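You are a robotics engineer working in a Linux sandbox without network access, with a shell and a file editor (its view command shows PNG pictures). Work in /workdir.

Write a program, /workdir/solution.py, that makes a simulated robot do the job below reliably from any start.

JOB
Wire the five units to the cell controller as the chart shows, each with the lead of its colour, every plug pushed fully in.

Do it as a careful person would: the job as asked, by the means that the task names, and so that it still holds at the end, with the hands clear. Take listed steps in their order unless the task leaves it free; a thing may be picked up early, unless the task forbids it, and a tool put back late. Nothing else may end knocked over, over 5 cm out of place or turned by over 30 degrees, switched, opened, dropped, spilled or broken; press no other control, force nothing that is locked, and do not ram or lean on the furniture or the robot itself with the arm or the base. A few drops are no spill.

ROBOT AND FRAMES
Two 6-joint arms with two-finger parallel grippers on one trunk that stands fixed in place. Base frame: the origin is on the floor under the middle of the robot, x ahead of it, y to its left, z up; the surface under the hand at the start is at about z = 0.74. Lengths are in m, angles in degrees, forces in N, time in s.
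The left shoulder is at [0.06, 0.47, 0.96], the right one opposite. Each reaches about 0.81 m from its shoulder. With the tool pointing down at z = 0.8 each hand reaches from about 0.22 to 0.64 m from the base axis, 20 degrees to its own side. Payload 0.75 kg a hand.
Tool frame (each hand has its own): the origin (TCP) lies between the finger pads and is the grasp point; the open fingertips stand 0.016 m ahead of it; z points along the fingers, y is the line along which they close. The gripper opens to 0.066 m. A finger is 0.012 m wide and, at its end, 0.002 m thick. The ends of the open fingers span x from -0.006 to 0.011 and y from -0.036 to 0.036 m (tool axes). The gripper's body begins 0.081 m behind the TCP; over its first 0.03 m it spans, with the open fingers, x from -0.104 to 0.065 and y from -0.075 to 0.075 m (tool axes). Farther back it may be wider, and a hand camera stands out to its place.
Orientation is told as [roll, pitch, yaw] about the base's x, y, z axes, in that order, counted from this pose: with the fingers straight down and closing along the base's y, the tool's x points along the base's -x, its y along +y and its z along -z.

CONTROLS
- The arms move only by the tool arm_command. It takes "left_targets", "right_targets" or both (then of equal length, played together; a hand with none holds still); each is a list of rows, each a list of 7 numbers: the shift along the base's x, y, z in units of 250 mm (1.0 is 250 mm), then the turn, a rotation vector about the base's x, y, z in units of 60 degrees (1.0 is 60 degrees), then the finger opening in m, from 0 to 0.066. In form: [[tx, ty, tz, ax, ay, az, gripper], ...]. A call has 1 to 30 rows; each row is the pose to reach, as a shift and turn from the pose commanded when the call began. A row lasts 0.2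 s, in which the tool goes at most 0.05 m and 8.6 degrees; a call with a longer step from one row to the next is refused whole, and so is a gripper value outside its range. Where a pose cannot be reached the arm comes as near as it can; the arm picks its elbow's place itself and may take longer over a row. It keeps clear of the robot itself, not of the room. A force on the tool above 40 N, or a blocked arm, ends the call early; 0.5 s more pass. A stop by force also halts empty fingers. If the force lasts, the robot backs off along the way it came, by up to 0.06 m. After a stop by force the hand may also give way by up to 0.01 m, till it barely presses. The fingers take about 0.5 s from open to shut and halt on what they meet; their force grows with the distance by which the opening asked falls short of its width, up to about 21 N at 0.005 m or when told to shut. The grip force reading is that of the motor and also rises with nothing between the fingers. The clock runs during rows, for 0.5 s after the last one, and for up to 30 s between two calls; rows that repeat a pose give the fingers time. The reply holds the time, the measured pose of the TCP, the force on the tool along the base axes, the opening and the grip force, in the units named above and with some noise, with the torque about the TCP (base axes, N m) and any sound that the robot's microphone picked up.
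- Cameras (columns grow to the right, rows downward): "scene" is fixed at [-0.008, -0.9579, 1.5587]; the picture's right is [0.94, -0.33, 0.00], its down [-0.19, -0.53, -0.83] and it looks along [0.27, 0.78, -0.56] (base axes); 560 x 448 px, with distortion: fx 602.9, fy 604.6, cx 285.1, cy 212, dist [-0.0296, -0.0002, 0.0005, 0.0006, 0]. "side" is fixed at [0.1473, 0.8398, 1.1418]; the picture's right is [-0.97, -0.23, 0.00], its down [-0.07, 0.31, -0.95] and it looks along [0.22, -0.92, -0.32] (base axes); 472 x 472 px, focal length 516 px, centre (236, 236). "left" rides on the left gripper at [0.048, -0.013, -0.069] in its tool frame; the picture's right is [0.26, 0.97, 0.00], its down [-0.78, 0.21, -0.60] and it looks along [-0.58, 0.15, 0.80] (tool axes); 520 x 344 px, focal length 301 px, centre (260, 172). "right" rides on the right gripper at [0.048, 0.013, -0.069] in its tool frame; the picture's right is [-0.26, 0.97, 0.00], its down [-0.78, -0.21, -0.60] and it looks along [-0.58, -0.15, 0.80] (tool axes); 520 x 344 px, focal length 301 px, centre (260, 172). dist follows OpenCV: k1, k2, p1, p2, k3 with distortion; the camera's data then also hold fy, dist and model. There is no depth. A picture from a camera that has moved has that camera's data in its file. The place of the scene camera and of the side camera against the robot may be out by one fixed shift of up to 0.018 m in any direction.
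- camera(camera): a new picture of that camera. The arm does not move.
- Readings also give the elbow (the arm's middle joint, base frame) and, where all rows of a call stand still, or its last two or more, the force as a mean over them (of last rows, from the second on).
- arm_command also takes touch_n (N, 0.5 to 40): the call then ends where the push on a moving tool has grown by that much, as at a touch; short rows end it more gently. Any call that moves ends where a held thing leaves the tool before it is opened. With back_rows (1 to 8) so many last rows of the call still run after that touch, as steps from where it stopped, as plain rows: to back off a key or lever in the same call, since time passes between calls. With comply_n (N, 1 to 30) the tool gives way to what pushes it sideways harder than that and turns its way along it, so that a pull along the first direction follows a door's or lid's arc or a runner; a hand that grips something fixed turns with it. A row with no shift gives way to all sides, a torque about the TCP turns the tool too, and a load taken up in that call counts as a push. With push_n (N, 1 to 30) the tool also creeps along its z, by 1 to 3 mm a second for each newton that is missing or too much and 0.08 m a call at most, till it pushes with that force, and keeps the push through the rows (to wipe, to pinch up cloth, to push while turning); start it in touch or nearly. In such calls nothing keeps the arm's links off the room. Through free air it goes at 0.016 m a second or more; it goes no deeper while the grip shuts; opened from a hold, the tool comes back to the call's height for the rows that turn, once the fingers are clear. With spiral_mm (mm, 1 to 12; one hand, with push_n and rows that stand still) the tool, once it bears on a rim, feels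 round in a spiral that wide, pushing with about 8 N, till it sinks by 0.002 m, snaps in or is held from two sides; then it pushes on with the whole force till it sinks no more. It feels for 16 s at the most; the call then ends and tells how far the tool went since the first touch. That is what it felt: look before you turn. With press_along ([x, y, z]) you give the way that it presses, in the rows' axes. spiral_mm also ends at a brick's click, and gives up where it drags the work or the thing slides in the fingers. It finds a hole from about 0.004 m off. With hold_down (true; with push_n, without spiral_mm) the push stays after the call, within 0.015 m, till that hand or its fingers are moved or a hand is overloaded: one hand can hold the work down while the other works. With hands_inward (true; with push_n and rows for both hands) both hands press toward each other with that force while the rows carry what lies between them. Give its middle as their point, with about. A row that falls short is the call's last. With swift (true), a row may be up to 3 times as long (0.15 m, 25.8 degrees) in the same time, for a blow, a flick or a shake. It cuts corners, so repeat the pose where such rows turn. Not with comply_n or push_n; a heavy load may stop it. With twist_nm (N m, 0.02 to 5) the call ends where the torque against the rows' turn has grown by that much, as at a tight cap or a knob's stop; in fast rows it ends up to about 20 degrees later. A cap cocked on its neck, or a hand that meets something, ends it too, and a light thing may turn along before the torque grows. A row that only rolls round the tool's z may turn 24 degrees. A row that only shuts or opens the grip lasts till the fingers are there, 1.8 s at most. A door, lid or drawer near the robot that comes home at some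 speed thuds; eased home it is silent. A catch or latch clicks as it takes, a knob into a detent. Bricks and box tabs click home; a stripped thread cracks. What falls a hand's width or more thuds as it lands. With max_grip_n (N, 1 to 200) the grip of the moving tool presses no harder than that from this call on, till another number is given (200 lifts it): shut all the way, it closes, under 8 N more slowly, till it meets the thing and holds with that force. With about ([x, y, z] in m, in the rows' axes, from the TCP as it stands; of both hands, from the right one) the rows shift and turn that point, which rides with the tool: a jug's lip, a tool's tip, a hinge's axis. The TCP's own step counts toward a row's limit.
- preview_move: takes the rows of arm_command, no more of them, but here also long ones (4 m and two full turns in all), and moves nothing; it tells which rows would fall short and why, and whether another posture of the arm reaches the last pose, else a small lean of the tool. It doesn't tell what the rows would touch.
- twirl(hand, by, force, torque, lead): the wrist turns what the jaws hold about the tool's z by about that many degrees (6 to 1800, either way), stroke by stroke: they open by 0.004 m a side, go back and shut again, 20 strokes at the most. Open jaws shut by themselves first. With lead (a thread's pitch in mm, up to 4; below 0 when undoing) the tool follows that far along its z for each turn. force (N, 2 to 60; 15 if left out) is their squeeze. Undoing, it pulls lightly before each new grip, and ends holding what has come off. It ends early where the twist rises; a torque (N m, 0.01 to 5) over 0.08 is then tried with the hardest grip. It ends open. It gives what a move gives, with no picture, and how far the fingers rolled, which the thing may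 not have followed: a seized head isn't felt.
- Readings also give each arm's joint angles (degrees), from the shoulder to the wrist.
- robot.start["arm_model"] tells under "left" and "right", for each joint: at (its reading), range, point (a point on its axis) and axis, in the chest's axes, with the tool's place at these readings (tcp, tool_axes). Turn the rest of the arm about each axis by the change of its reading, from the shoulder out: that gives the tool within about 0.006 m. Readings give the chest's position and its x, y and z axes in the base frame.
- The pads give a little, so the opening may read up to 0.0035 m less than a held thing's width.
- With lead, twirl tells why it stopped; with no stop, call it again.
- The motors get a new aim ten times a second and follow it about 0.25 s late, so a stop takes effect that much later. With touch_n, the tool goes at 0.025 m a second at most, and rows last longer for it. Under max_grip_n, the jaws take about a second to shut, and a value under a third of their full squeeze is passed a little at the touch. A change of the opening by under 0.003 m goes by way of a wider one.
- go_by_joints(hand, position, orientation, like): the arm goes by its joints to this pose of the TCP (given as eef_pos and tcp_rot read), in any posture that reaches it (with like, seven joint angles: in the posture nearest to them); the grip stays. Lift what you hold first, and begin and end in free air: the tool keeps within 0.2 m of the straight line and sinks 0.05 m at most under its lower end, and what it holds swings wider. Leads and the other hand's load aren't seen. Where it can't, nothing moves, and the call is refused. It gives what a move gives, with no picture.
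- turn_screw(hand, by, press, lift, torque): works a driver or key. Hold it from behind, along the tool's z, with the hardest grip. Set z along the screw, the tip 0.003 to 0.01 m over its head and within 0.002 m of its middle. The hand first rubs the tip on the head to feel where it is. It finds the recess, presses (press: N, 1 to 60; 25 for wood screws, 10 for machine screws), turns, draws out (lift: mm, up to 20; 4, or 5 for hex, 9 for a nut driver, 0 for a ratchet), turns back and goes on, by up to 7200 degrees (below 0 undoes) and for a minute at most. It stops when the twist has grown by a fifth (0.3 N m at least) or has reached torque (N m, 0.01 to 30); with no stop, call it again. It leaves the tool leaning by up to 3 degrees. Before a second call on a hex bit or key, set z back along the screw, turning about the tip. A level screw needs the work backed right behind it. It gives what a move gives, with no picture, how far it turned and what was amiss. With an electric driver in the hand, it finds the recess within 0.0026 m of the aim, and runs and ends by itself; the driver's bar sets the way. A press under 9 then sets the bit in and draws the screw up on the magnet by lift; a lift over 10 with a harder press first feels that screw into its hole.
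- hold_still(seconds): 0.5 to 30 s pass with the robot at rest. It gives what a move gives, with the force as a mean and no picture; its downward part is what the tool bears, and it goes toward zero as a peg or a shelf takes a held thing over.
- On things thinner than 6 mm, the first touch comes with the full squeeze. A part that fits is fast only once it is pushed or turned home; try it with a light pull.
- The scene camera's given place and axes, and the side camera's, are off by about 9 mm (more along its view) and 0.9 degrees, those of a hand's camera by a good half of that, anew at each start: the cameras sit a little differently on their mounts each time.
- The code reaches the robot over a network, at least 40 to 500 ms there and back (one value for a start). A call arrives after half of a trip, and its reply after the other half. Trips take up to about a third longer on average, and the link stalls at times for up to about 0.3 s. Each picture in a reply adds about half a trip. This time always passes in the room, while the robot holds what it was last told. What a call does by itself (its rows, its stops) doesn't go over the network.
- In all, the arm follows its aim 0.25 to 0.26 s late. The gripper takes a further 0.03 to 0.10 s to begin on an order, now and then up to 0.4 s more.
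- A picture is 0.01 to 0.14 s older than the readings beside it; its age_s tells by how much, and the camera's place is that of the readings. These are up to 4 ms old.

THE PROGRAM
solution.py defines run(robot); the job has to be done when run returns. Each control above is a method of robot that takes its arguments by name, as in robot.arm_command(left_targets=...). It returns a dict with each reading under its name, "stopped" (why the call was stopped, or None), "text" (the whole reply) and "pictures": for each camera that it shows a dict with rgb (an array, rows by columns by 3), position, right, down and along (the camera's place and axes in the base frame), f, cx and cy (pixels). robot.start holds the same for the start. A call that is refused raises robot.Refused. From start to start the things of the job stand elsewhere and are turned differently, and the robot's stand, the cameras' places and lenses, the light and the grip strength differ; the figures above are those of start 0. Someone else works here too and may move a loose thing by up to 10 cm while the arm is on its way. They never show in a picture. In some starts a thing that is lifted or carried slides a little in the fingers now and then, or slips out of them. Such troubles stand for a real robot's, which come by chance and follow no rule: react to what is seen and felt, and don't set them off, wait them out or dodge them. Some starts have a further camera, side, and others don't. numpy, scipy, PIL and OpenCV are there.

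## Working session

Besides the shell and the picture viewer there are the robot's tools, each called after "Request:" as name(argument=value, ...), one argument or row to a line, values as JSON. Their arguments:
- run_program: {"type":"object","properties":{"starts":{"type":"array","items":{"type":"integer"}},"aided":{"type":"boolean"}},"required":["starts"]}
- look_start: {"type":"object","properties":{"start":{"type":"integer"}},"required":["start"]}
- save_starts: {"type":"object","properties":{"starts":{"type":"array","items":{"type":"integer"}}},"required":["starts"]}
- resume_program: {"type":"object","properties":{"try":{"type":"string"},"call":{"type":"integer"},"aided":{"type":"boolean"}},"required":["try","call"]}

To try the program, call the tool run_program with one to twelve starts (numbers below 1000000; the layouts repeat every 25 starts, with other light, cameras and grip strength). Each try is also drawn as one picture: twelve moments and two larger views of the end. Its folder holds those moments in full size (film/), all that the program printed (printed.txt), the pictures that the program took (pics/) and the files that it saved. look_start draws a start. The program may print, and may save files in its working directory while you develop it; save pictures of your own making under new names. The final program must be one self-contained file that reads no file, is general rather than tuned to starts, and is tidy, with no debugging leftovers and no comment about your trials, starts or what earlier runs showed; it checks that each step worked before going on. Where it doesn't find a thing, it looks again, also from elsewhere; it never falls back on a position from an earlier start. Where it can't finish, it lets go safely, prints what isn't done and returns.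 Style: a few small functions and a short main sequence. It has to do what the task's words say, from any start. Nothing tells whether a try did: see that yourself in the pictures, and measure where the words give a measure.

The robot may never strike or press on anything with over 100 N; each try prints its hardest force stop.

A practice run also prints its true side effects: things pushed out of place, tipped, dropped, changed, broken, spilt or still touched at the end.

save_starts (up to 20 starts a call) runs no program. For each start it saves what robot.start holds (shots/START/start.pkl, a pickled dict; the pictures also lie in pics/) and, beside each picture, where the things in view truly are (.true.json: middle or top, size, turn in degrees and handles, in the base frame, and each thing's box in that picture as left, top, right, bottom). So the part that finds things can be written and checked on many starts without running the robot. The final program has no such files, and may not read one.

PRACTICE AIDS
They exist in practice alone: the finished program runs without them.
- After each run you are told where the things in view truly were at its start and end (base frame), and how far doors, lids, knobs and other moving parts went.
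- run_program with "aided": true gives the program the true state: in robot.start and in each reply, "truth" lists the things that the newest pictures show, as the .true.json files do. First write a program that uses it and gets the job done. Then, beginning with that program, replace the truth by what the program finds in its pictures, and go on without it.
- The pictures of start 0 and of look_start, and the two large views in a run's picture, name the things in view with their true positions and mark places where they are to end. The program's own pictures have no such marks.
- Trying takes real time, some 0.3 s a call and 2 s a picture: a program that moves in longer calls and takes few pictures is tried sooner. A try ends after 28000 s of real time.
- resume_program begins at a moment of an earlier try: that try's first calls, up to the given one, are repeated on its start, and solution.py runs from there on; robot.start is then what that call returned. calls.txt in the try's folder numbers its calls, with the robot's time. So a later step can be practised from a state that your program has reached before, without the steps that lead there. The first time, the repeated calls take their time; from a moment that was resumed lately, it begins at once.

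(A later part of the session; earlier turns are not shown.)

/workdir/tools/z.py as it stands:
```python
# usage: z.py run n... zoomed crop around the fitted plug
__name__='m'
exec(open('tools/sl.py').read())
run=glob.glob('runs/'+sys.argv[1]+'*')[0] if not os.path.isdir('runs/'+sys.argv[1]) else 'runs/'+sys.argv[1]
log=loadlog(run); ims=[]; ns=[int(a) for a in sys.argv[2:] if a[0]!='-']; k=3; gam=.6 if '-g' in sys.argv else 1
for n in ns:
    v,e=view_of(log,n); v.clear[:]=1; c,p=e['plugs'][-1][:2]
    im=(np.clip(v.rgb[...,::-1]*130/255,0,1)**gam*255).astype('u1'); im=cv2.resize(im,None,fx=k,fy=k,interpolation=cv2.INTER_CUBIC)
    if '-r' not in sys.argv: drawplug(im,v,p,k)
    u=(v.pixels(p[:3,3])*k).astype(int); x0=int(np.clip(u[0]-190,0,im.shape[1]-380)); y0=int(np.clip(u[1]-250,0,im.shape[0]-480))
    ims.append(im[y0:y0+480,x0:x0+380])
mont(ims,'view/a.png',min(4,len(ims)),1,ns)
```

```bash
cd /workdir && cat src/e_arm.py src/f_plan.py
```

```text
# ---------------------------------------------------------------- arms

JOINTS = [0, 1, 3, 4, 5, 6]
FINGERS_DOWN = pose(turn=(0, np.pi, 0))
# Half the width of the band in which a joint's friction holds it against its motor.
FRICTION = np.array([0.12, 1.08, 0.3, 0.15, 0.2, 0.03]) * DEG
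EASY_JOINTS = np.radians([45, 30, 80, 0, 60, 45])
STIFFNESS = np.array([200, 130, 400, 50, 130, 10])
# An arm's calibration: the bench's x, y, z and yaw, six joint offsets, the hand's shift and turn.
FIRST_GUESS = np.r_[0.52, 0, 0.74, 0, np.zeros(12)]
FIRST_DOUBT = np.r_[0.012, 0.012, 0.003, 3 * DEG, np.array([1, 1, 1, 2.5, 2, 2.5]) * DEG, [0.002] * 3, [0.5 * DEG] * 3]
DRIFT_PER_METRE = np.r_[np.zeros(4), [0.2 * DEG] * 6, [0.002] * 3, [0.5 * DEG] * 3]


class Arm:
    """One arm with its hand camera."""

    def __init__(self, robot, name, sounds):
        start, model = robot.start, robot.start["arm_model"][name]
        self.robot, self.name, self.sounds = robot, name, sounds
        self.side = 1 if name == "left" else -1
        chest = np.array(start["chest position"])
        self.zero = np.radians(model["at"])[JOINTS]
        self.range = np.radians(model["range"])[JOINTS]
        self.pivots = np.array(model["point"])[JOINTS] + chest
        self.axes = np.array(model["axis"])[JOINTS]
        self.axes /= norm(self.axes, axis=1)[:, None]
        self.rest = pose(model["tcp"] + chest, Rotation.from_matrix(np.transpose(model["tool_axes"])).as_rotvec())
        self.state, self.cover = FIRST_GUESS.copy(), np.diag(FIRST_DOUBT ** 2)
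        self.read(start)
        self.command, self.slack = self.chain(self.joints)[0], np.zeros(6)
        self.opening = self.width
        picture = start["pictures"][name]
        self.white = np.median(picture["rgb"][:70, 150:370].reshape(-1, 3), 0)
        self.given_mount = inv(self.command) @ camera_pose(picture)
        self.mount = fit_mount(View(picture, self.white), self.given_mount, self.width)[0]
        self.looked_from, self.held = self.tool(), None

    def chain(self, joints):
        """The tool's pose in the base frame by the arm's model, and its Jacobian."""
        frame, axes, pivots = np.eye(4), [], []
        for axis, pivot, angle in zip(self.axes, self.pivots, joints - self.zero):
            axes.append(frame[:3, :3] @ axis)
            pivots.append(apply(frame, pivot))
            turn = pose(turn=axis * angle)
            turn[:3, 3] = pivot - turn[:3, :3] @ pivot
            frame = frame @ turn
        frame = frame @ self.rest
        return frame, np.c_[np.cross(axes, frame[:3, 3] - pivots), axes].T

    def solve(self, goal, joints):
        """Joint angles near the given ones at which the model gives this pose; and the miss."""
        weights = np.array([1, 1, 1, 0.2, 0.2, 0.2])
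        for _ in range(40):
            frame, jacobian = self.chain(joints)
            miss, jacobian = gap(goal, frame) * weights, jacobian * weights[:, None]
            step = np.linalg.solve(jacobian.T @ jacobian + 1e-4 * np.eye(6), jacobian.T @ miss)
            joints = np.clip(joints + step / max(1, abs(step).max() / 0.3), *self.range.T)
            if norm(miss) < 2e-5:
                break
        return joints, norm(miss)

    def tool(self, state=None):
        """The tool's true pose in the bench frame."""
        x = self.state if state is None else state
        return inv(flat_pose(*x[:4])) @ self.chain(self.joints + x[4:10])[0] @ pose(x[10:13], x[13:])

    def joints_for(self, goal, near):
        x = self.state
        joints, miss = self.solve(flat_pose(*x[:4]) @ goal @ inv(pose(x[10:13], x[13:])), near + x[4:10])
        return joints - x[4:10], miss

    def strain(self, goal):
        """How awkward a pose is for the arm: stretched, or with a straight wrist. Infinite if out of reach."""
        joints, miss = self.joints_for(goal, EASY_JOINTS)
        elbow, roll, wrist = np.degrees(joints[2:5])
        if miss > 0.001 or elbow < 38 or wrist < 12:
            return np.inf
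        return (max(65 - elbow, 0) / 15) ** 2 + (max(30 - wrist, 0) / 10) ** 2 + (roll / 90) ** 4

    def way_round(self, start, end):
        """For a long turn of the wrist, a pose halfway that keeps it within its range; else none."""
        joints = self.joints_for(end, EASY_JOINTS)[0]
        if abs(joints - self.joints)[-1] < 120 * DEG:
            return []
        middle = inv(flat_pose(*self.state[:4])) @ self.chain((joints + self.joints) / 2)[0]
        middle[:3, 3] = (start[:3, 3] + end[:3, 3]) / 2
        return [middle]

    def in_base(self, frame):
        """Where the origin of a pose lies in the base frame."""
        return apply(flat_pose(*self.state[:4]), frame[:3, 3])

    def stretch(self, frame):
        """A quick estimate of the strain, by the distance from the shoulder."""
        return (max(norm((self.in_base(frame) - self.pivots[1])[:2]) - 0.56, 0) / 0.05) ** 2

    def read(self, reply):
        turn = Rotation.from_euler("xyz", reply[self.name + "_tcp_rot"], degrees=True).as_rotvec()
        reading = pose(reply[self.name + "_eef_pos"], turn) @ FINGERS_DOWN
        self.joints = self.solve(reading, np.radians(reply[self.name + "_joint angles"])[JOINTS])[0]
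        self.width, self.force = reply[self.name + "_width"], np.array(reply[self.name + "_force"])

    def call(self, control, **arguments):
        """Use one of the robot's controls, and note what was heard."""
        try:
            reply = control(**arguments)
        except self.robot.Refused as refusal:
            raise Trouble(refusal) from refusal
        self.sounds += str(reply.get("heard") or "").replace(",", " ").split()
        return reply

    def send(self, commands):
        """Play a list of commanded poses; False if the robot stopped early."""
        rows, last = [], self.command
        for command in commands:
            step = gap(command, last)
            parts = int(max(norm(step[:3]) / 0.048, norm(step[3:]) / (8.2 * DEG))) + 1
            rows += [shifted(last, step * (k + 1) / parts) for k in range(parts)]
            last = command
        while rows:
            batch, rows = rows[:30], rows[30:]
            steps = [gap(row, self.command) / ([0.25] * 3 + [60 * DEG] * 3) for row in batch]
            targets = [[*map(float, step), float(self.opening)] for step in steps]
            reply = self.call(self.robot.arm_command, **{self.name + "_targets": targets})
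            self.read(reply)
            self.command = batch[-1]
            if reply["stopped"]:
                self.command = self.chain(self.joints)[0]
                return False
        return True

    def move(self, *goals, pace=0.025, push=None):
        """Go through these poses on straight lines, leading each joint by its friction.

        In contact, push is the force toward the equipment that the joints are also led by.
        """
        path, last = [self.joints], self.tool()
        for goal in goals:
            step = gap(goal, last)
            parts = int(max(norm(step[:3]) / pace, norm(step[3:]) / (6 * DEG))) + 1
            for k in range(parts):
                path.append(self.joints_for(shifted(last, step * (k + 1) / parts), path[-1])[0])
            last = goal
        ways = np.clip(np.diff(path, axis=0) * parts / (0.06 * DEG), -1, 1)
        aims = path[1:] + self.slack + ways * FRICTION
        if push:
            aims += push * self.chain(path[-1])[1][0] / STIFFNESS
        done = self.send([self.chain(aim)[0] for aim in aims] + [self.chain(aims[-1])[0]])
        if done and push is None:
            lead, went = aims[-1] - self.joints, self.joints - path[0]
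            sliding = (abs(went) > 0.1 * DEG) & (abs(ways[-1]) == 1)
            slack = np.where(sliding, lead - ways[-1] * FRICTION, np.clip(self.slack, lead - FRICTION, lead + FRICTION))
            self.slack = self.slack + (slack - self.slack) * (1 if norm(went) > 8 * DEG else 0.7)
        return done

    def grip(self, opening):
        self.opening = opening
        self.send([self.command] * 2)

    def view(self):
        """A new picture, with the fingers and what they hold marked as not clear."""
        picture = self.call(self.robot.camera, camera=self.name)["pictures"][self.name]
        self.joints = self.solve(camera_pose(picture) @ inv(self.given_mount), self.joints)[0]
        view = View(picture, self.white)
        view.camera = self.tool() @ self.mount
        hide_fingers(view, self.mount, self.width)
        if self.held is not None:
            hide_plug(view, self.tool() @ self.held)
        return view

    def show_plugs(self, view):
        """The same picture with only the fingers marked as not clear."""
        view.clear[:] = 1
        hide_fingers(view, self.mount, self.width)
        return view

    def locate(self, view, sockets):
        """Update the calibration by the boxes and these free sockets in a new picture."""
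        step = gap(self.tool(), self.looked_from)
        self.cover = self.cover + np.diag(DRIFT_PER_METRE ** 2) * (0.01 + norm(step[:3]) + 0.2 * norm(step[3:]))
        self.state, self.cover = fit_equipment(
            view, lambda x: self.tool(x) @ self.mount, self.state, self.cover, sockets)
        self.looked_from = self.tool()


# ---------------------------------------------------------------- planning

PINCH, NARROW, OPEN, WIDE = 0.02, 0.026, 0.032, 0.066
PITCHES = np.array([17, 24, 30, 36]) * DEG
ROLLS = np.array([0, 10, -10, 20, -20, 30, -30]) * DEG
STEEP_PITCHES = np.array([-22, -10, 0, 10]) * DEG
EASY_PITCH, TOO_HARD = 24 * DEG, 8
# Down at the table, a hand's camera has to stay so far ahead in the base frame to clear the robot's body.
BODY_FRONT = 0.23
EQUIPMENT = [((0, -0.39, 0), (0.3, 0.37, BOX_TOP)), ((0.012, -0.39, 0), (0.3, 0.37, 0.1))]
CLEAR_OF_PLUG = pose((0.008, 0, -0.035))


def grasp(pitch):
    """The tool's pose in a lying plug's frame, leaning back from the pin by pitch."""
    tool = pose(turn=(0, -pitch, 0)) @ FINGERS_DOWN
    tips = apply(tool, FINGER[[1, 3]])
    return shifted(tool, np.array([0.003 - tips[:, 0].mean(), 0, 0.0018 - PLUG_HALF - tips[:, 2].min()]))


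def seat(socket, roll=0.0, depth=PIN_LENGTH):
    """The pose of a plug whose pin is so deep in a socket."""
    return pose(socket_place(socket) + (depth - PIN_TIP, 0, 0), (roll, 0, 0))


def tip_in(socket, plug):
    """Where a plug's tip is from the mouth of a socket: its depth, and its miss to the left and up."""
    return apply(plug, (PIN_TIP, 0, 0)) - socket_place(socket)


def room_of(socket):
    """The box that a plug in this socket takes up."""
    return socket_place(socket) - (0.045, 0.008, 0.008), socket_place(socket) + 0.008


def hand_points():
    """Points on the open fingers and on the underside of the gripper's body."""
    points = [block(np.linspace(-0.104, 0.065, 5), np.linspace(-0.075, 0.075, 5), [-0.081])]
    for back in np.linspace(0, 0.096, 13):
        xs, ys = (-0.0013 - 0.37 * back, 0.0084 + 0.21 * back), OPEN / 2 + np.array([0, 0.002 + 0.42 * back])
        points.append(block(xs, np.r_[ys, ys.mean(), -ys, -ys.mean()], [0.016 - back]))
    return np.vstack(points)


def clearance(tool, boxes):
    """The least distance of the open hand from these boxes."""
    points = apply(tool, hand_points())
    return min(np.maximum(low - points, points - high).max(1).min() for low, high in boxes)


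def pick_cost(arm, plug, pitch, filled):
    tool = plug @ grasp(pitch)
    room = clearance(tool, EQUIPMENT + [room_of(socket) for socket in filled])
    if room < 0.003:
        return np.inf
    behind = BODY_FRONT - arm.in_base(tool @ CLEAR_OF_PLUG @ arm.mount)[0]
    tight = (max(0.007 - room, 0) / 0.003) ** 2 + (max(behind + 0.01, 0) / 0.008) ** 2
    return arm.strain(tool) + tight + ((pitch - EASY_PITCH) / (15 * DEG)) ** 2


def best_roll(arm, socket, pitch):
    """The easiest roll about the pin for plugging in, as (cost, roll)."""
    return min((arm.strain(seat(socket, roll) @ grasp(pitch)) + (roll / (25 * DEG)) ** 2, roll) for roll in ROLLS)


def aimed(arm, eye, target, above):
    """The tool's pose with its camera at eye (base frame), seeing the target so far above the picture's middle."""
    eye = apply(inv(flat_pose(*arm.state[:4])), np.multiply(eye, (1, arm.side, 1)))
    along = (target - eye) / norm(target - eye)
    down = np.cross(along, (0, 1, 0)) / np.hypot(along[0], along[2])
    turn = Rotation.from_matrix(np.c_[np.cross(down, along), down, along]).as_rotvec()
    return pose(eye, turn) @ pose(turn=(-above, 0, 0)) @ inv(arm.mount)


# ---------------------------------------------------------------- order of work
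#
# A carried plug takes its lead over all the leads that it passes. Two leads
# that have each passed over the other are hooked, and pull each other out.

LONGEST_SPAN, STOP_X = 0.33, -0.17


def lane_cost(plug, socket):
    """How badly a lying plug would be covered by a plug in this socket and by its lead."""
    x, y = plug[0, 3], plug[1, 3] - SOCKETS[socket]
    under_lead = min(max((0.035 - abs(y)) / 0.023, 0), 1) * min(max((x + 0.18) / 0.08, 0), 1)
    under_plug = x - 0.015 * plug[0, 0] > -0.066 and abs(y - 0.015 * plug[1, 0]) < 0.046
    return 2 * under_lead + 6 * under_plug


def places_of(wiring, plugs):
    """The y of the plug for each socket, given those that still lie on the table."""
    return {name: plugs[name][1, 3] if name in plugs else SOCKETS[name] for name in wiring}


def passed(places, socket, y):
    """The sockets whose plugs are passed when this socket's plug is carried sideways to y."""
    low, high = sorted((places[socket], y))
    return [name for name, place in places.items() if low < place < high]


def next_move(wiring, order, plugs, moved):
    """The socket whose plug is moved next, and the y near which it is laid down; None to plug it in.

    plugs holds the lying plug for each empty socket, and moved lists those that were put aside so far.
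    """
    places = places_of(wiring, plugs)
    way = {name: abs(places[name] - SOCKETS[name]) for name in wiring}
    mate = {name: other for name in wiring for other in wiring if other != name and wiring[other] == wiring[name]}
    colour = min((wiring[name] for name in plugs), key=order.index)
    own = [name for name in plugs if wiring[name] == colour]

    def stop(name):
        """Just past the socket of the lead's other plug, and past any plug there that has to come the other way."""
        side = np.sign(SOCKETS[name] - SOCKETS[mate[name]])
        past = [side * places[other] + 0.03 for other in plugs if name in own and other not in own
                and side * (places[other] - SOCKETS[other]) > 0 and abs(places[other] - SOCKETS[mate[name]]) < 0.11]
        return side * max([side * SOCKETS[mate[name]] + 0.06] + past)

    def trails(name):
        return mate[name] in plugs and mate[name] in passed(places, name, SOCKETS[name])

    def drags(name):
        return mate[name] in plugs and abs(SOCKETS[name] - places[mate[name]]) > LONGEST_SPAN

    def free(name):
        crossed = passed(places, name, SOCKETS[name])
        crossed += passed(places, mate[name], stop(mate[name])) if trails(name) else []
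        return way[name] < 0.2 and not drags(name) and all(way[other] < 0.1 for other in set(crossed) - {mate[name]})

    def step(socket, waiting):
        for name, needed in ((mate[socket], trails(socket)), (socket, drags(socket))):
            if needed and moved.count(name) < 3:
                return name, stop(name)
        for name in plugs:
            if name != socket and lane_cost(plugs[name], socket) > 1 + 2 * moved.count(name):
                ready = name not in waiting and (name in own or free(name))
                return step(name, waiting + [socket]) if ready else (name, places[name])
        return socket, None

    def rank(name):
        return trails(name), drags(name), way[name]

    # Plugs that this lead would cover go in first, if their own way is short and free.
    ys = [y for name in own for y in (places[name], SOCKETS[name])]
    early = [name for name in plugs if name not in own and min(ys) - 0.03 < places[name] < max(ys) + 0.03]
    return step(min([*filter(free, early)] or own, key=rank), [])


def lead_order(wiring, plugs):
    """The order of the leads that hooks them least and needs few stops."""
    def tangle(order):
        lying, moved, over, cost = dict(plugs), [], set(), 0
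        while lying:
            socket, stop = next_move(wiring, order, lying, moved)
            places, colour, y = places_of(wiring, lying), wiring[socket], SOCKETS[socket] if stop is None else stop
            over |= {(colour, wiring[name]) for name in passed(places, socket, y)}
            cost += abs(y - places[socket]) * sum((other, colour) in over for upper, other in over if upper == colour)
            del lying[socket]
            if stop is not None:
                lying[socket] = flat_pose(STOP_X, stop, PLUG_HALF, 0)
                moved.append(socket)
        return cost + 0.1 * len(moved)

    return min(permutations(COLOURS), key=tangle)
```

```bash
cd /workdir && cat src/g_job.py
```

```text
# ---------------------------------------------------------------- looking

# Places of the left hand's camera in the base frame; the right hand's are opposite.
HIGH_EYE, FRONT_EYE, CHART_EYE = (0.28, 0.25, 1.13), (0.28, 0.17, 1.0), (0.26, 0.12, 1.12)
SWEEP = [(-0.09, y) for y in (0.2, -0.2, 0.05, -0.33, 0.33, -0.05)]
SWEEP += [(x, y) for x in (-0.22, -0.03) for y in (0.08, -0.08, 0.3, -0.3)]
SOCKET_VIEWS = (0.27, 0.075, -0.075, -0.275)


class Loose:
    """A plug that was seen lying on the table; only a close look gives it the full score of 1."""

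    def __init__(self, colour, plug, score, fresh=True):
        self.colour, self.plug, self.score, self.fresh = colour, plug, score, fresh


class Cell:
    """The two arms, what the chart asks for, and where the plugs and leads are."""

    def __init__(self, robot):
        self.sounds = []
        self.arms = [Arm(robot, name, self.sounds) for name in ("left", "right")]
        self.wiring, self.order, self.ways = {}, None, {}
        self.loose, self.leads, self.drawn_out = [], [], set()
        # How well a sighting has to score, and the places where a close look found no plug.
        self.least_score, self.mistaken = 0.45, []
        # For each plugged socket: its plug's pose, how that was brought in, and how deep it is.
        self.filled, self.used, self.depths = {}, {}, {}
        # A socket is listed each time its plug was put aside, a step with it failed, or it was pushed again.
        self.moved, self.failed, self.pushed = [], [], []

    def empty(self, colour=None):
        """The sockets that still want a plug, from left to right."""
        sockets = [name for name in self.wiring if name not in self.filled and colour in (None, self.wiring[name])]
        return sorted(sockets, key=lambda name: -SOCKETS[name])

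    def not_home(self):
        """How many plugs sit loosely in their sockets: each snaps as it goes home and pops as it comes out."""
        return len(self.filled) - self.sounds.count("snap") + self.sounds.count("pop")

    def doubtful(self):
        """The sockets whose plugs should get another push, the likeliest to stand out first."""
        depths = {name: self.depths[name] + 0.002 * self.pushed.count(name) for name in self.filled}
        enough = PIN_LENGTH + 0.001 if self.not_home() > 0 else HOME_DEPTH
        return sorted((name for name in depths if depths[name] < enough), key=depths.get)

    def ends(self):
        """The loose plug for each empty socket; a lead's left plug goes to its left socket."""
        items = sorted(self.loose, key=lambda item: -item.plug[1, 3])
        return {socket: item for colour in COLOURS
                for socket, item in zip(self.empty(colour), [item for item in items if item.colour == colour])}

    def nearer_arm(self, y):
        return self.arms[0 if y + self.arms[0].state[1] > 0 else 1]

    def look(self, arm):
        """A picture from an arm's camera, which also updates that arm's calibration."""
        view = arm.view()
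        for plug in self.filled.values():
            hide_plug(view, plug)
        arm.locate(view, [name for name in SOCKETS if name not in self.filled])
        return view

    def ways_into(self, socket):
        """Each arm and grasp that can plug this socket, as (cost, arm, pitch, roll)."""
        if socket not in self.ways:
            ways = [(*best_roll(arm, socket, pitch), arm, pitch) for arm in self.arms for pitch in PITCHES]
            self.ways[socket] = [(cost, arm, pitch, roll) for cost, roll, arm, pitch in ways if cost < np.inf]
        return self.ways[socket]

    def best_way(self, plug, socket):
        """The easiest way to bring a lying plug straight into a socket."""
        ways = [(cost + pick_cost(arm, plug, pitch, self.filled), arm, pitch, roll)
                for cost, arm, pitch, roll in self.ways_into(socket)]
        return min(ways, key=lambda way: way[0])


def travel(arm, goal, last=(0, 0, 0)):
    """Go to a pose by way of the free room in front of the equipment, ending with the given step."""
    ends = [arm.tool(), shifted(goal, -np.array(last))]
    start, end = (shifted(end, (min(-0.075 - end[0, 3], 0), 0, max(0.085 - end[2, 3], 0))) for end in ends)
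    if not arm.move(start, *arm.way_round(start, end), end, ends[1], goal, pace=0.04):
        raise Trouble("the arm was stopped on its way")


def look_from(arm, eye, target, above):
    arm.opening = WIDE
    travel(arm, aimed(arm, eye, np.array(target), above))


def raise_arm(arm):
    """Bring an arm high up on its own side, unless it is there."""
    if norm(arm.in_base(arm.tool() @ arm.mount) * (1, arm.side, 1) - HIGH_EYE) > 0.04:
        look_from(arm, HIGH_EYE, (-0.09, 0.2 * arm.side, 0), 14 * DEG)


def make_room(cell, arm):
    raise_arm(cell.arms[arm is cell.arms[0]])


def sockets_agree(view, count, reach):
    """Whether so many sockets, of both the units and the controller, show just where they are expected."""
    seen = {name for name in SOCKETS if find_socket(view, name, reach) is not None}
    return len(seen) >= count and seen & set(UNITS) and seen & set(PORTS)


def first_fit(arm, y):
    """Calibrate an arm afresh from a view of the sockets near y; True if it worked."""
    arm.state, arm.cover = FIRST_GUESS.copy(), np.diag(FIRST_DOUBT ** 2)
    look_from(arm, FRONT_EYE, (0, y, SOCKET_HEIGHT), 17 * DEG)
    view = arm.view()
    x, y, yaw = guess_bench(view)
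    for dx, dy in block([0, 0.025, -0.025], [0, 0.025, -0.025, 0.05, -0.05], [0])[:, :2]:
        arm.state = FIRST_GUESS + np.r_[x + dx, y + dy, 0, yaw, np.zeros(12)]
        arm.cover, arm.looked_from = np.diag(FIRST_DOUBT ** 2), arm.tool()
        arm.locate(view, SOCKETS)
        if sockets_agree(view, 5, 0.001):
            return True
    return False


def find_equipment(arm):
    """Calibrate an arm from near by, and go on in short steps up to its high place."""
    for y in (0.1, 0.22, 0.02, 0.16):
        if first_fit(arm, y * arm.side):
            for share in (1 / 4, 1 / 3, 1 / 2, 1):
                high = aimed(arm, HIGH_EYE, np.array([-0.03, 0.2 * arm.side, 0]), 14 * DEG)
                arm.move(shifted(arm.tool(), share * gap(high, arm.tool())))
                view = arm.view()
                arm.locate(view, SOCKETS)
            if sockets_agree(view, 3, 0.002):
                return
    raise Trouble("the equipment was not found")


def read_chart(cell):
    """Look at the chart, with either hand and turning to its middle, till all its lines are plain."""
    target = (0.2, -cell.arms[0].state[1], 0.13)
    for arm in cell.arms[::-1] * 3:
        make_room(cell, arm)
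        look_from(arm, CHART_EYE, target, 17 * DEG)
        view = arm.view()
        sheet = find_chart(view)
        wiring = chart_wiring(view, sheet)
        if wiring:
            return wiring
        target = apply(sheet, (0, 0, 0.145))
    raise Trouble("the chart could not be read")


def note_plugs(cell, view):
    """Keep the loose plugs and the leads that a picture shows."""
    def trust(item):
        shows = sample(view.clear, view.pixels(apply(item.plug, PLUG_PARTS[0]))).min() > 0.99
        return item.score + (0.15 if item.fresh else -0.4 * shows)

    for colour in COLOURS:
        cell.leads.append((colour, lead_points(view, colour)))
        known = [item for item in cell.loose if item.colour == colour]
        cell.loose = [item for item in cell.loose if item.colour != colour]
        for plug, score in lying_plugs(view, colour, cell.least_score) if cell.empty(colour) else []:
            score -= 0.12 * sum(norm(gap(other, plug)[:3]) < 0.015 for other in cell.mistaken)
            same = [item for item in known if norm(gap(item.plug, plug)[:3]) < 0.02]
            if score > cell.least_score and not any(item.fresh and item.score > score for item in same):
                known = [item for item in known if item not in same] + [Loose(colour, plug, score)]
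        cell.loose += sorted(known, key=trust, reverse=True)[:len(cell.empty(colour))]


def look_over(cell, x, y):
    arm = cell.nearer_arm(y)
    make_room(cell, arm)
    look_from(arm, HIGH_EYE, (x, y, 0), 14 * DEG)
    view = cell.look(arm)
    note_plugs(cell, view)
    return view


def next_job(cell):
    """Look over the table till the plug that is to be moved next has just been seen."""
    sweep, cell.leads = list(SWEEP), []
    for item in cell.loose:
        item.fresh = item.score == 1
    for _ in range(2 * len(SWEEP)):
        if len(cell.loose) < len(cell.empty()) and sweep:
            look_over(cell, *sweep.pop(0))
            continue
        ends = cell.ends()
        if not ends:
            break
        least = min(cell.failed.count(name) // 4 for name in ends)
        plugs = {name: item.plug for name, item in ends.items() if cell.failed.count(name) // 4 == least}
        cell.order = cell.order or lead_order(cell.wiring, plugs)
        socket, stop = next_move(cell.wiring, cell.order, plugs, cell.moved)
        if ends[socket].fresh:
            return ends[socket], socket, stop
        cell.loose.remove(ends[socket])
        look_over(cell, *plugs[socket][:2, 3])
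    cell.least_score = max(cell.least_score - 0.05, 0.3)
    raise Trouble("no loose plug was found")


def see_lying(cell, view, colour, guess, reach):
    """Measure a lying plug anew, from close by; its lead may hold it a little off the table."""
    plug, fit = track_lying(view, colour, guess, reach)
    if fit < 0.52:
        cell.mistaken.append(guess)
        raise Trouble(f"the {colour} plug is not where it was")
    return shifted(levelled(plug), (0, 0, max(plug[2, 3] - PLUG_HALF - 0.001, 0)))


def see_held(cell, arm, colour):
    """Measure how the plug sits in the fingers; gives the picture."""
    if not 0.012 < arm.width < 0.0158:
        raise Trouble(f"the {colour} plug is not held")
    view = cell.look(arm)
    view.clear[:] = 1
    plug, fit = track_plug(view, colour, arm.tool() @ arm.held, HELD_DOUBT, (0.005, 0, 0.005, 0, 15 * DEG, 0))
    if fit < 0.45:
        raise Trouble(f"the {colour} plug sits badly in the fingers")
    arm.held = inv(arm.tool()) @ plug
    return view


def see_seated(cell, view, socket):
    """Note how deep a socket's plug is in, or that the socket is empty."""
    if find_socket(view, socket, 0.004) is not None:
        del cell.filled[socket]
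        return
    guess = seat(socket, cell.used[socket][2])
    plug, fit = track_plug(view, cell.wiring[socket], guess, SEATED_DOUBT, (0.008, 0, 0, 30 * DEG, 0, 0))
    cell.depths[socket] = np.clip(tip_in(socket, plug)[0], 0.002, PIN_LENGTH) if fit > 0.5 else 0.008


def check_sockets(cell):
    """Look at every plugged socket, to find those whose plug has come out or stands out."""
    for y in SOCKET_VIEWS:
        sockets = [name for name in cell.filled if y == min(SOCKET_VIEWS, key=lambda at: abs(at - SOCKETS[name]))]
        if sockets:
            arm = cell.nearer_arm(y)
            make_room(cell, arm)
            look_from(arm, FRONT_EYE, (0, y, SOCKET_HEIGHT), 17 * DEG)
            view = arm.show_plugs(cell.look(arm))
            for name in sockets:
                see_seated(cell, view, name)


# ---------------------------------------------------------------- handling

# For one attempt after the other: where the shut fingers come down over a plug, and where they then grip it.
GRASPS = [((0, 0, 0.017), (0, 0, 0)), ((0, 0.004, 0.016), (0, 0, 0.0035)), ((0, 0, 0.024), (0, 0, 0)),
          ((0, -0.004, 0.015), (-0.006, 0, 0.003)), ((0, 0, 0.014), (0.002, 0, 0.0035))]
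AIM_SHIFTS = [(0, 0), (0, 0.0012), (0, -0.0012), (0.0012, 0), (-0.0012, 0), (0, 0.0024)]
PUSHES = [(0.008, 6), (0.010, 9), (0.0115, 12), (0.0125, 15), (0.0135, 17)]
HOME_DEPTH, TAUT_SPAN, MOST_STEPS = 0.0087, 0.40, 60


def move_plug(arm, *plugs, **how):
    """Carry the held plug through these poses."""
    return arm.move(*[plug @ inv(arm.held) for plug in plugs], **how)


def close_on(arm, plug, hand):
    """Come down on a plug and shut the fingers, which line it up between them."""
    for height in (0.006, 0.0, 0.0):
        if height or norm(gap(hand, arm.tool())[:3]) > 0.0018:
            arm.move(shifted(hand, (0, 0, height)), pace=0.006)
    held = inv(arm.tool()) @ plug
    arm.held = pose(held[:3, 3] * (1, 0, 1), (0, np.arctan2(-held[2, 0], held[0, 0]), 0))
    arm.grip(0.0)


def let_go(arm, opening=NARROW):
    arm.move(arm.tool(), push=0)
    arm.grip(opening)
    arm.held = None
    arm.move(arm.tool() @ CLEAR_OF_PLUG, pace=0.012)


def approach(cell, arm, item, pitch):
    """Bring the open hand over a lying plug, and measure the plug from there."""
    make_room(cell, arm)
    cell.loose.remove(item)
    arm.opening = OPEN
    travel(arm, item.plug @ grasp(pitch) @ pose((0.012, 0, -0.055)), (0, 0, -0.015))
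    view = cell.look(arm)
    plug = see_lying(cell, view, item.colour, item.plug, 0.012)
    if not right_way_round(view, item.colour, plug):
        cell.loose.append(Loose(item.colour, levelled(end_for_end(plug)), 1))
        raise Trouble(f"the {item.colour} plug lies the other way round")
    return plug


def pick(cell, arm, item, pitch, attempt):
    """Take a lying plug up, and no other lead with it.

    The fingers come down shut and open just over the plug, which parts the leads
    above it, and the plug is drawn back from under those on its pin before it is lifted.
    """
    over, shift = GRASPS[attempt % len(GRASPS)]
    plug = approach(cell, arm, item, pitch)
    arm.grip(0.001)
    arm.move(plug @ pose(over) @ pose((0, 0, plug[2, 3] - PLUG_HALF)) @ grasp(pitch), pace=0.01)
    arm.grip(OPEN)
    plug = see_lying(cell, cell.look(arm), item.colour, plug, 0.006)
    close_on(arm, plug, plug @ pose(shift) @ grasp(pitch))
    if not 0.012 < arm.width < 0.0158:
        let_go(arm, OPEN)
        raise Trouble(f"the {item.colour} plug could not be gripped")
    move_plug(arm, plug @ pose((-0.016, 0, 0.002)), plug @ pose((-0.016, 0, 0.035)), pace=0.012)
    if lead_across(arm.show_plugs(see_held(cell, arm, item.colour)), item.colour, arm.tool() @ arm.held):
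        lay_down(cell, arm, item.colour, levelled(plug) @ pose((0, 0.012 * (-1) ** attempt, 0)))
        raise Trouble(f"another lead was caught with the {item.colour} plug")


def draw_out(cell, arm, colour, y):
    """Before a loose lead is first carried over others toward y, lift it till nearly taut.

    That draws it from under any lead that lies on it, which it would otherwise wrap and drag along.
    """
    start = (arm.tool() @ arm.held)[1, 3]
    mates = [item.plug for item in cell.loose if item.colour == colour]
    others = [item.plug[1, 3] for item in cell.loose if item.colour != colour] + [SOCKETS[name] for name in cell.filled]
    due = min((cell.wiring[name] for name in cell.empty()), key=cell.order.index) == colour
    if due and mates and colour not in cell.drawn_out and any(min(start, y) < at < max(start, y) for at in others):
        cell.drawn_out.add(colour)
        for at in start + arm.side * np.arange(0, 0.3, 0.03):
            height = np.sqrt(max(TAUT_SPAN ** 2 - norm(mates[0][:2, 3] - (STOP_X, at)) ** 2, 0.01))
            top = flat_pose(STOP_X, at, height, 0) @ inv(arm.held)
            if arm.strain(top) < TOO_HARD:
                travel(arm, top)
                return


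def pull_back(cell, item):
    """Draw a plug that can't be gripped back over the table by its lead, which also turns its pin ahead."""
    view = look_over(cell, *item.plug[:2, 3])
    others = np.vstack([lead_points(view, colour) for colour in COLOURS if colour != item.colour])
    ways = [(np.inf, None, None)]
    for index, spot in enumerate(follow_lead(view, item.colour, item.plug, 26)[0][5:]):
        crowd = (max(0.02 - norm(others[:, :2] - spot[:2, 3], axis=1).min(initial=1), 0) / 0.005) ** 2
        ways += [(pick_cost(arm, spot, 0, cell.filled) + crowd + index / 5, arm, spot) for arm in cell.arms]
    cost, arm, spot = min(ways, key=lambda way: way[0])
    if cost > 3 * TOO_HARD:
        raise Trouble(f"the {item.colour} lead is out of reach")
    back = np.clip(arm.in_base(spot)[0] - BODY_FRONT - 0.06, 0, 0.14)
    goal = flat_pose(spot[0, 3] - back, spot[1, 3] - 0.05 * spot[1, 0], PLUG_HALF, 0)
    make_room(cell, arm)
    arm.opening = PINCH
    travel(arm, shifted(spot @ grasp(0), (0, 0, 0.012)), (0, 0, -0.03))
    arm.move(shifted(spot @ grasp(0), (0, 0, -0.0035)), pace=0.004)
    arm.grip(0.0)
    start, end = (shifted(at @ grasp(0), (0, 0, 0.012)) for at in (spot, goal))
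    arm.move(start, *arm.way_round(start, end), end, goal @ grasp(0), pace=0.012)
    let_go(arm, PINCH)


def lay_down(cell, arm, colour, spot):
    """Lower the held plug onto the table and let go."""
    for height in (0.008, 0.0005):
        move_plug(arm, shifted(spot, (0, 0, height)), pace=0.008)
    let_go(arm)
    cell.loose.append(Loose(colour, spot, 0.5, fresh=False))


def set_down(cell, arm, colour, spot):
    """Carry the held plug to a spot on the table and lay it down."""
    travel(arm, shifted(spot, (0, 0, 0.03)) @ inv(arm.held), (0, 0, -0.015))
    see_held(cell, arm, colour)
    lay_down(cell, arm, colour, spot)


def free_spot(cell, arm, item, pitch, socket, y):
    """A free place near y that this arm reaches and from which the plug can be brought into the socket."""
    plugs = [other.plug for other in cell.loose if other is not item]
    taken = np.vstack([points for colour, points in cell.leads if colour != item.colour]
                      + [apply(plug, PLUG_PARTS[0]) for plug in plugs])
    fences = [plug[1, 3] for plug in plugs] + [SOCKETS[name] for name in cell.empty(item.colour) if name != socket]
    leads = KDTree(taken[:, :2])
    taker = min(cell.ways_into(socket), key=lambda way: way[0])[1]

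    def rough_cost(spot):
        x, to = spot[:2, 3]
        room = (abs(apply(inv(spot), taken)[:, :2]) - (0.028, 0.018)).max(1).min(initial=1)
        crosses = leads.query(np.linspace(item.plug[:2, 3], (x, to), 30))[0].min() < 0.004
        return ((max(0.012 - room, 0) / 0.008) ** 2 + 3 * crosses + arm.stretch(spot) + taker.stretch(spot)
                + sum(lane_cost(spot, name) for name in cell.wiring if name != socket)
                + 3 * sum(min(y, to) < fence < max(y, to) for fence in fences)
                + ((to - y) / 0.05) ** 2 + ((x - item.plug[0, 3]) / 0.15) ** 2 + (yaw_of(spot) / (40 * DEG)) ** 2)

    grid = block(np.arange(-0.21, -0.08, 0.02), y + np.arange(-0.14, 0.145, 0.014), np.radians([-25, 0, 25]))
    spots = [flat_pose(x, to, PLUG_HALF, yaw) for x, to, yaw in grid]
    spots = sorted((spot for spot in spots if arm.in_base(spot)[0] > BODY_FRONT + 0.09), key=rough_cost)[:16]
    return min(spots, key=lambda spot: rough_cost(spot) + pick_cost(arm, spot, pitch, cell.filled)
               + cell.best_way(spot, socket)[0])


def put_aside(cell, item, socket, y):
    """Move a plug to a free place near y."""
    goal = flat_pose(STOP_X, y, PLUG_HALF, 0)
    ways = [(pick_cost(arm, item.plug, pitch, cell.filled) + arm.stretch(goal), arm, pitch)
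            for arm in cell.arms for pitch in (*PITCHES, *STEEP_PITCHES)]
    cost, arm, pitch = min(ways, key=lambda way: way[0])
    if cost == np.inf:
        pull_back(cell, item)
        raise Trouble(f"the {item.colour} plug was out of reach")
    make_room(cell, arm)
    look_from(arm, HIGH_EYE, goal[:3, 3], 14 * DEG)
    view = cell.look(arm)
    cell.leads += [(colour, lead_points(view, colour)) for colour in COLOURS]
    spot = free_spot(cell, arm, item, pitch, socket, y)
    pick(cell, arm, item, pitch, cell.failed.count(socket))
    draw_out(cell, arm, item.colour, y)
    set_down(cell, arm, item.colour, spot)
    cell.moved.append(socket)


def enter(cell, arm, socket, roll, aim):
    """Line the held plug up by sight and feel for the hole; True if the pin went in."""
    def step(depth, above=0.0, push=None):
        plug = shifted(seat(socket, roll, depth), (0, aim[0], aim[1] + above))
        move_plug(arm, plug, pace=0.006 if push is None else 0.002, push=push)
        return tip_in(socket, arm.tool() @ arm.held)

    colour = cell.wiring[socket]
    step(-0.018, 0.003)
    see_held(cell, arm, colour)
    step(-0.011, 0.0015)
    step(-0.006, 0.0005)
    see_held(cell, arm, colour)
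    if norm(step(-0.002)[1:] - aim) < 0.0012:
        step(0.005, push=3)
        see_held(cell, arm, colour)
        if tip_in(socket, arm.tool() @ arm.held)[0] > 0.0026:
            return True
    step(-0.012)
    step(-0.028, 0.005)
    return False


def push_home(cell, arm, socket, roll):
    """Push harder step by step till the plug has snapped in and the push is firm, and let go."""
    before = cell.not_home()
    for index, (goal, push) in enumerate(PUSHES):
        snapped = cell.not_home() < max(before, 1) and index > 0
        if snapped and norm(arm.force) > 27:
            break
        if not move_plug(arm, seat(socket, roll, goal), pace=0.002, push=push) or snapped:
            break
    let_go(arm)
    cell.depths[socket] = PIN_LENGTH if cell.not_home() < max(before, 1) else 0.004


def plug_in(cell, arm, socket, pitch, roll):
    """Bring the held plug before its socket, into it and home; False if it is still in the hand."""
    travel(arm, shifted(seat(socket, roll, -0.04), (0, 0, 0.008)) @ inv(arm.held), (0.015, 0, -0.008))
    see_held(cell, arm, cell.wiring[socket])
    if clearance(seat(socket, roll) @ inv(arm.held), EQUIPMENT) < 0:
        return False
    if not any(enter(cell, arm, socket, roll, aim) for aim in AIM_SHIFTS):
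        return False
    cell.filled[socket], cell.used[socket], cell.depths[socket] = seat(socket, roll), (arm, pitch, roll), 0.0
    push_home(cell, arm, socket, roll)
    return True


def push_again(cell, socket):
    """Grip a plug that may stand out of its socket, and push it home."""
    cell.pushed.append(socket)
    arm, pitch, roll = cell.used[socket]
    make_room(cell, arm)
    arm.opening = NARROW
    travel(arm, seat(socket, roll) @ grasp(pitch) @ CLEAR_OF_PLUG, (0.008, 0, -0.012))
    see_seated(cell, arm.show_plugs(cell.look(arm)), socket)
    if socket in cell.filled:
        plug = seat(socket, roll, cell.depths[socket])
        close_on(arm, plug, plug @ grasp(pitch))
        push_home(cell, arm, socket, roll)


def wire_one(cell):
    """Take one loose plug into its socket, or a step toward that."""
    item, socket, stop = next_job(cell)
    cost, arm, pitch, roll = cell.best_way(item.plug, socket)
    try:
        if cell.failed.count(socket) % 4 == 3:
            pull_back(cell, item)
            raise Trouble(f"the {item.colour} plug had to be moved by its lead")
        if stop is not None or cost > TOO_HARD:
            put_aside(cell, item, socket, (item.plug[1, 3] + SOCKETS[socket]) / 2 if stop is None else stop)
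            return
        pick(cell, arm, item, pitch, cell.failed.count(socket))
        draw_out(cell, arm, item.colour, SOCKETS[socket])
        if not plug_in(cell, arm, socket, pitch, roll):
            set_down(cell, arm, item.colour, free_spot(cell, arm, item, pitch, socket, SOCKETS[socket]))
            raise Trouble(f"the {item.colour} plug did not go into {socket}")
    except Trouble:
        cell.failed.append(socket)
        raise


def recover(cell):
    """Lay down what a hand still holds, and open it."""
    for arm in cell.arms:
        if arm.held is not None and arm.width > 0.008:
            plug = shifted(arm.tool() @ arm.held, (-0.02, 0, 0))
            spot = flat_pose(min(plug[0, 3], -0.1), plug[1, 3], PLUG_HALF, yaw_of(plug))
            move_plug(arm, plug, shifted(spot, (0, 0, 0.035)), shifted(spot, (0, 0, 0.002)), pace=0.008)
        if arm.held is not None:
            let_go(arm, OPEN)


def wire_all(cell):
    """Plug one socket after the other; look at them all after any pop, and when nothing is left to do."""
    pops_checked, all_checked = 0, False
    for _ in range(MOST_STEPS):
        try:
            if cell.sounds.count("pop") > pops_checked or not (cell.doubtful() or cell.empty() or all_checked):
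                pops_checked = cell.sounds.count("pop")
                check_sockets(cell)
                all_checked = True
            elif cell.doubtful():
                all_checked = False
                push_again(cell, cell.doubtful()[0])
            elif cell.empty():
                all_checked = False
                wire_one(cell)
            else:
                break
        except FAULTS as trouble:
            print("Trying again:", trouble)
            recover(cell)
    unwired = cell.empty() + [name for name in cell.filled if cell.depths[name] < HOME_DEPTH]
    if unwired:
        raise Trouble(f"no plug is fully in at {', '.join(unwired)}")


def run(robot):
    cell = Cell(robot)
    try:
        for arm in cell.arms:
            make_room(cell, arm)
            find_equipment(arm)
        cell.wiring = read_chart(cell)
        wire_all(cell)
    except FAULTS as trouble:
        print("Not done:", trouble)
    for arm in cell.arms:
        with suppress(*FAULTS):
            raise_arm(arm)
```

```bash
cd /workdir && cat /tmp/z.py; cat tools/ed.py; cat dev/log.py; cat tools/sl.py; cat tools/lg.sh; ls runs
```

```text
exec(open('tools/s2.py').read().split("if __name__=='__main__':\n  ims")[0].replace("'__main__'","'x'"))
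def around(v,c,p):
    top=block(np.linspace(-0.012,0.011,12),np.linspace(-0.005,0.005,6),[PLUG_HALF])
    side=block(np.linspace(-0.024,-0.004,6),[-.0125,-.0095,.0095,.0125],[-.006,-.002,.002])
    im=v.others(c)*cv2.erode(v.clear,np.ones((7,7)))
    return sample(im,v.pixels(apply(p,top))),sample(im,v.pixels(apply(p,side)))
ims=[];names=[];n=0
for run in sorted(glob.glob('runs/01[67]_*')):
    log=loadlog(run); V=log['views']
    for i,e in enumerate(V[:-1]):
        k=lambda e:[p for p in e['plugs'] if p[3]=='held']
        if k(e) and not k(V[i-1]):
            n+=1; v,_=view_of(log,i); c,p=k(e)[0][:2]; a=around(v,c,p); b=None
            if max(a[0].mean(),a[1].mean())>.03:
                if k(V[i+1]): b=around(view_of(log,i+1)[0],c,k(V[i+1])[0][1])
                ims.append(crop(v,p,85,1)); names.append('%s %d %d %d'%(run[-3:],i,a[0].mean()*100,a[1].mean()*100)+(' > %d %d'%tuple(np.minimum(x,y).mean()*100 for x,y in zip(a,b)) if b else ''))
print(n,len(ims)); mont(ims[:45],'view/a.png',9,1,names)
def edit(p,*pairs):
    s=open(p).read()
    for a,b in pairs:
        assert s.count(a)==1,(p,a,s.count(a))
        s=s.replace(a,b)
    open(p,'w').write(s)


# ---- development logging (not part of the final program)
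import pickle, time, traceback
np.set_printoptions(precision=1, suppress=True, linewidth=200)
U = np.r_[[1000] * 3, [1 / DEG] * 3]
say = print
OUT = open('log.txt', 'w')
def print(*a):
    say(*a, file=OUT, flush=True)
    if not str(a[0]).startswith((' ', '==')): say('[%s]' % LAST.get('call'), *a)
LOG = {'views': [], 'moves': [], 'events': []}
LAST = {'t': [], 'time': 0}
def six(T): return gap(T, np.eye(4)) * U
def wrap(owner, name, after=None, before=None):
    f = owner[name] if isinstance(owner, dict) else getattr(owner, name)
    def g(*a, **k):
        b = before(*a, **k) if before else None
        r = f(*a, **k)
        if after: after(r, b, *a, **k)
        return r
    owner.__setitem__(name, g) if isinstance(owner, dict) else setattr(owner, name, g)
G = globals()
def _view(v, b, arm):
    v.n = len(LOG['views'])
    LOG['views'].append(dict(n=v.n, arm=arm.name, call=LAST.get('call'), white=arm.white, camera=v.camera, mount=arm.mount, width=arm.width, held=arm.held,
                             focal=v.focal, centre=v.centre, seen=v.seen, plugs=[], state=arm.state, joints=arm.joints, truth=LAST['t']))
wrap(Arm, 'view', _view)
def _locate(r, b, arm, v, *a):
    LOG['views'][v.n].update(camera=v.camera, seen=v.seen, state=arm.state)
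    print(' look', v.n, arm.name[0], 'call', LAST.get('call'), 'seen', len(v.seen), 'corr', gap(arm.tool(), arm.tool(b)) * U, 'w %.1f' % (arm.width * 1000))
wrap(Arm, 'locate', _locate, lambda arm, *a: arm.state.copy())
def _track(r, b, view, colour, guess, doubt, *a):
    kind = 'lying' if doubt is LYING_DOUBT else 'held' if doubt is HELD_DOUBT else 'seated'
    LOG['views'][view.n]['plugs'].append((colour, r[0], r[1], kind, guess))
    t = sorted((t for t in LAST['t'] if t['name'] == colour + ' plug'), key=lambda t: norm(np.array(t['centre'][:2]) - LAST['bench'][:2] - r[0][:2, 3]))
    print('   ' + kind, colour, six(r[0]), 'tip', apply(r[0], (PIN_TIP, 0, 0)) * 1000, '%.2f' % r[1], 'd', six(inv(guess) @ r[0]), *([t[0]['centre'], t[0]['yaw'], t[0]['tilt']] if t else []))
def _tl(r, b, view, colour, guess, reach):
    LAST['quiet'] = False; _track(r, b, view, colour, guess, LYING_DOUBT)
wrap(G, 'track_plug', lambda *a: None if LAST.get('quiet') else _track(*a))
wrap(G, 'track_lying', _tl, lambda *a: LAST.update(quiet=True))
wrap(G, 'lead_order', lambda r, b, *a: print('== order', r))
wrap(G, 'next_job', lambda r, b, cell: print('== job', r[1], r[2], 'loose', *['%s(%d %d %d)' % (i.colour[:3], *six(i.plug)[[0, 1, 5]]) for i in cell.loose]))
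wrap(G, 'check_sockets', lambda r, b, cell: print('CHECKED', cell.not_home(), cell.empty(), {k: round(float(v) * 1000, 1) for k, v in cell.depths.items()}))
def _lying(r, b, view, colour, least):
    LAST['quiet'] = False
    LOG['views'][view.n]['plugs'] += [(colour, p, s, 'survey', None) for p, s in r]
    if r: print('   survey', colour, *['(%d %d %d) %.2f' % (*six(p)[[0, 1, 5]], s) for p, s in r])
wrap(G, 'lying_plugs', _lying, lambda *a: LAST.update(quiet=True))
def _move(r, b, arm, *goals, **k):
    print('     move', arm.name[0], '' if r else 'STOPPED', k.get('push', ''), gap(arm.tool(), goals[-1]) * U, 'q', (arm.joints[2:] / DEG).round(), 'F', arm.force)
    LOG['moves'].append(dict(arm=arm.name, q0=b[0], slack0=b[1], q=arm.joints, cmd=arm.solve(arm.command, arm.joints)[0], goal=arm.joints_for(goals[-1], arm.joints)[0], k=k, ok=r, F=arm.force, T=LAST['T'], n=len(goals)))
wrap(Arm, 'move', _move, lambda arm, *a, **k: (arm.joints, arm.slack))
def _read(r, b, arm, reply):
    LAST['T'] = reply[arm.name + '_ft_torque']; LAST['bench'] = arm.state[:2]; LAST['time'] = reply['t']
    if reply.get('stopped'): print('STOP', reply['stopped'])
    for k in reply:
        if 'sound' in k or 'heard' in k: print(' SOUND', k, reply[k]) if reply[k] == 'snap' else print('SOUND', reply[k])
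wrap(Arm, 'read', _read)
def _grip(r, b, arm, o): print('     grip', o, 'w %.1f' % (arm.width * 1000))
wrap(Arm, 'grip', _grip)
def _say(name):
    def b(*a, **k):
        print('==', name, 't=%.0f' % LAST['time'], 'call', LAST.get('call'), *[x.name if isinstance(x, Arm) else (x.colour, six(x.plug)[[0, 1, 5]].round().tolist()) if isinstance(x, Loose) else six(x) if isinstance(x, np.ndarray) and x.shape == (4, 4) else round(x / DEG) if isinstance(x, float) else x for x in a if not isinstance(x, (Cell, np.ndarray)) or np.shape(x) == (4, 4)])
    if name in G: wrap(G, name, None, b)
for _n in ('pick', 'plug_in', 'set_down', 'next_job', 'enter', 'push_home', 'recover', 'push_again', 'check_sockets', 'put_aside', 'read_chart', 'pull_back', 'draw_out', 'first_fit'): _say(_n)
_tb = recover
def recover(cell):
    print('   ' + traceback.format_exc()[-600:].replace('\n', '\n   ')); _tb(cell)
_run = run
def run(robot):
    LAST['call'] = 0
    class Spy:
        start = robot.start; Refused = robot.Refused
        def __getattr__(self, name):
            def f(**k):
                r = getattr(robot, name)(**k); LAST['call'] += 1
                if name == 'camera':
                    LAST['t'] = r.get('truth') or []
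                    if r.get('heard'): print('SOUND in camera', r['heard'])
                return r
            return f
    t0 = time.time()
    try: _run(Spy())
    finally:
        pickle.dump(LOG, open('log.pkl', 'wb')); OUT.close(); say('sim s', round(LAST['time']), 'calls', LAST['call'], 'real s', round(time.time() - t0), 'cpu', round(time.process_time()))
# usage: sl.py run  n1 n2 a-b ... [-c] (crop) 
exec(open('tools/lib.py').read())
def loadlog(run):
    log=pickle.load(open(run+'/log.pkl','rb')); log['run']=run; return log
def view_of(log,n):
    e=log['views'][n]; fs=sorted(glob.glob(f"{log['run']}/pics/*_{e['arm']}.png"),key=lambda f:int(os.path.basename(f).split('_')[0])); f=[fs[-1-sum(x['arm']==e['arm'] for x in log['views'][n+1:])]]
    v=View(dict(rgb=cv2.imread(f[0])[...,::-1],f=e['focal'],cx=e['centre'][0]+.5,cy=e['centre'][1]+.5),e['white']); v.camera=e['camera']; v.seen=e['seen']; v.n=n
    hide_fingers(v,e['mount'],e['width']); return v,e
if __name__=='__main__':
    run=glob.glob('runs/'+sys.argv[1]+'*')[0] if not os.path.isdir('runs/'+sys.argv[1]) else 'runs/'+sys.argv[1]
    log=loadlog(run); ns=[]; crop='-c' in sys.argv; raw='-r' in sys.argv
    for a in sys.argv[2:]:
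        if a[0]!='-': p=a.split('-'); ns+=list(range(int(p[0]),min(int(p[-1])+1,len(log['views']))))
    ims=[]
    for n in ns:
        v,e=view_of(log,n); k=2 if crop else 1
        v.clear[:]=1; im=show(v,k)
        if not raw:
            m=equipment_marks(list(SOCKETS),v.camera[:3,3])[0][:,:3]; dots(im,v.pixels(m[::2]),k)
            for c,p,f,*_ in e["plugs"]: drawplug(im,v,p,k)
        ims.append(im[:480,360:680] if crop else im)
    mont(ims,'view/a.png',min(len(ims),6 if crop else 3),1,ns)
#!/bin/bash
# usage: lg.sh run from to [m]
f=/workdir/runs/$1/log.txt
awk -v a=$2 -v b=$3 '{ if (match($0,/call [0-9]+/)) c=substr($0,RSTART+5,RLENGTH-5)+0; if (c>=a && c<=b) print }' $f | grep -v -E "^   ( *File|Trace|  +[a-z_]+\(|  +r = |  +raise|   *[~^]|raise|<run|\^|$)|probe" | if [ -z "$4" ]; then grep -v "     move\|     grip"; else cat; fi | cut -c1-200
003_start0
004_start0
005_start0
005_start1
005_start2
006_start0
007_start0
008_start0
009_start0
010_start0
011_start1
011_start11
011_start16
011_start17
011_start2
011_start20
011_start23
011_start5
012_start16
012_start17
012_start20
012_start5
013_start0
013_start16
013_start20
013_start5
014_start0
014_start16
014_start20
014_start5
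015_start0
015_start15
015_start5
015_start6
016_start101
016_start102
016_start103
016_start108
016_start110
016_start111
016_start112
016_start117
017_start102
017_start108
017_start112
017_start117
017_start118
017_start121
017_start122
017_start123
```

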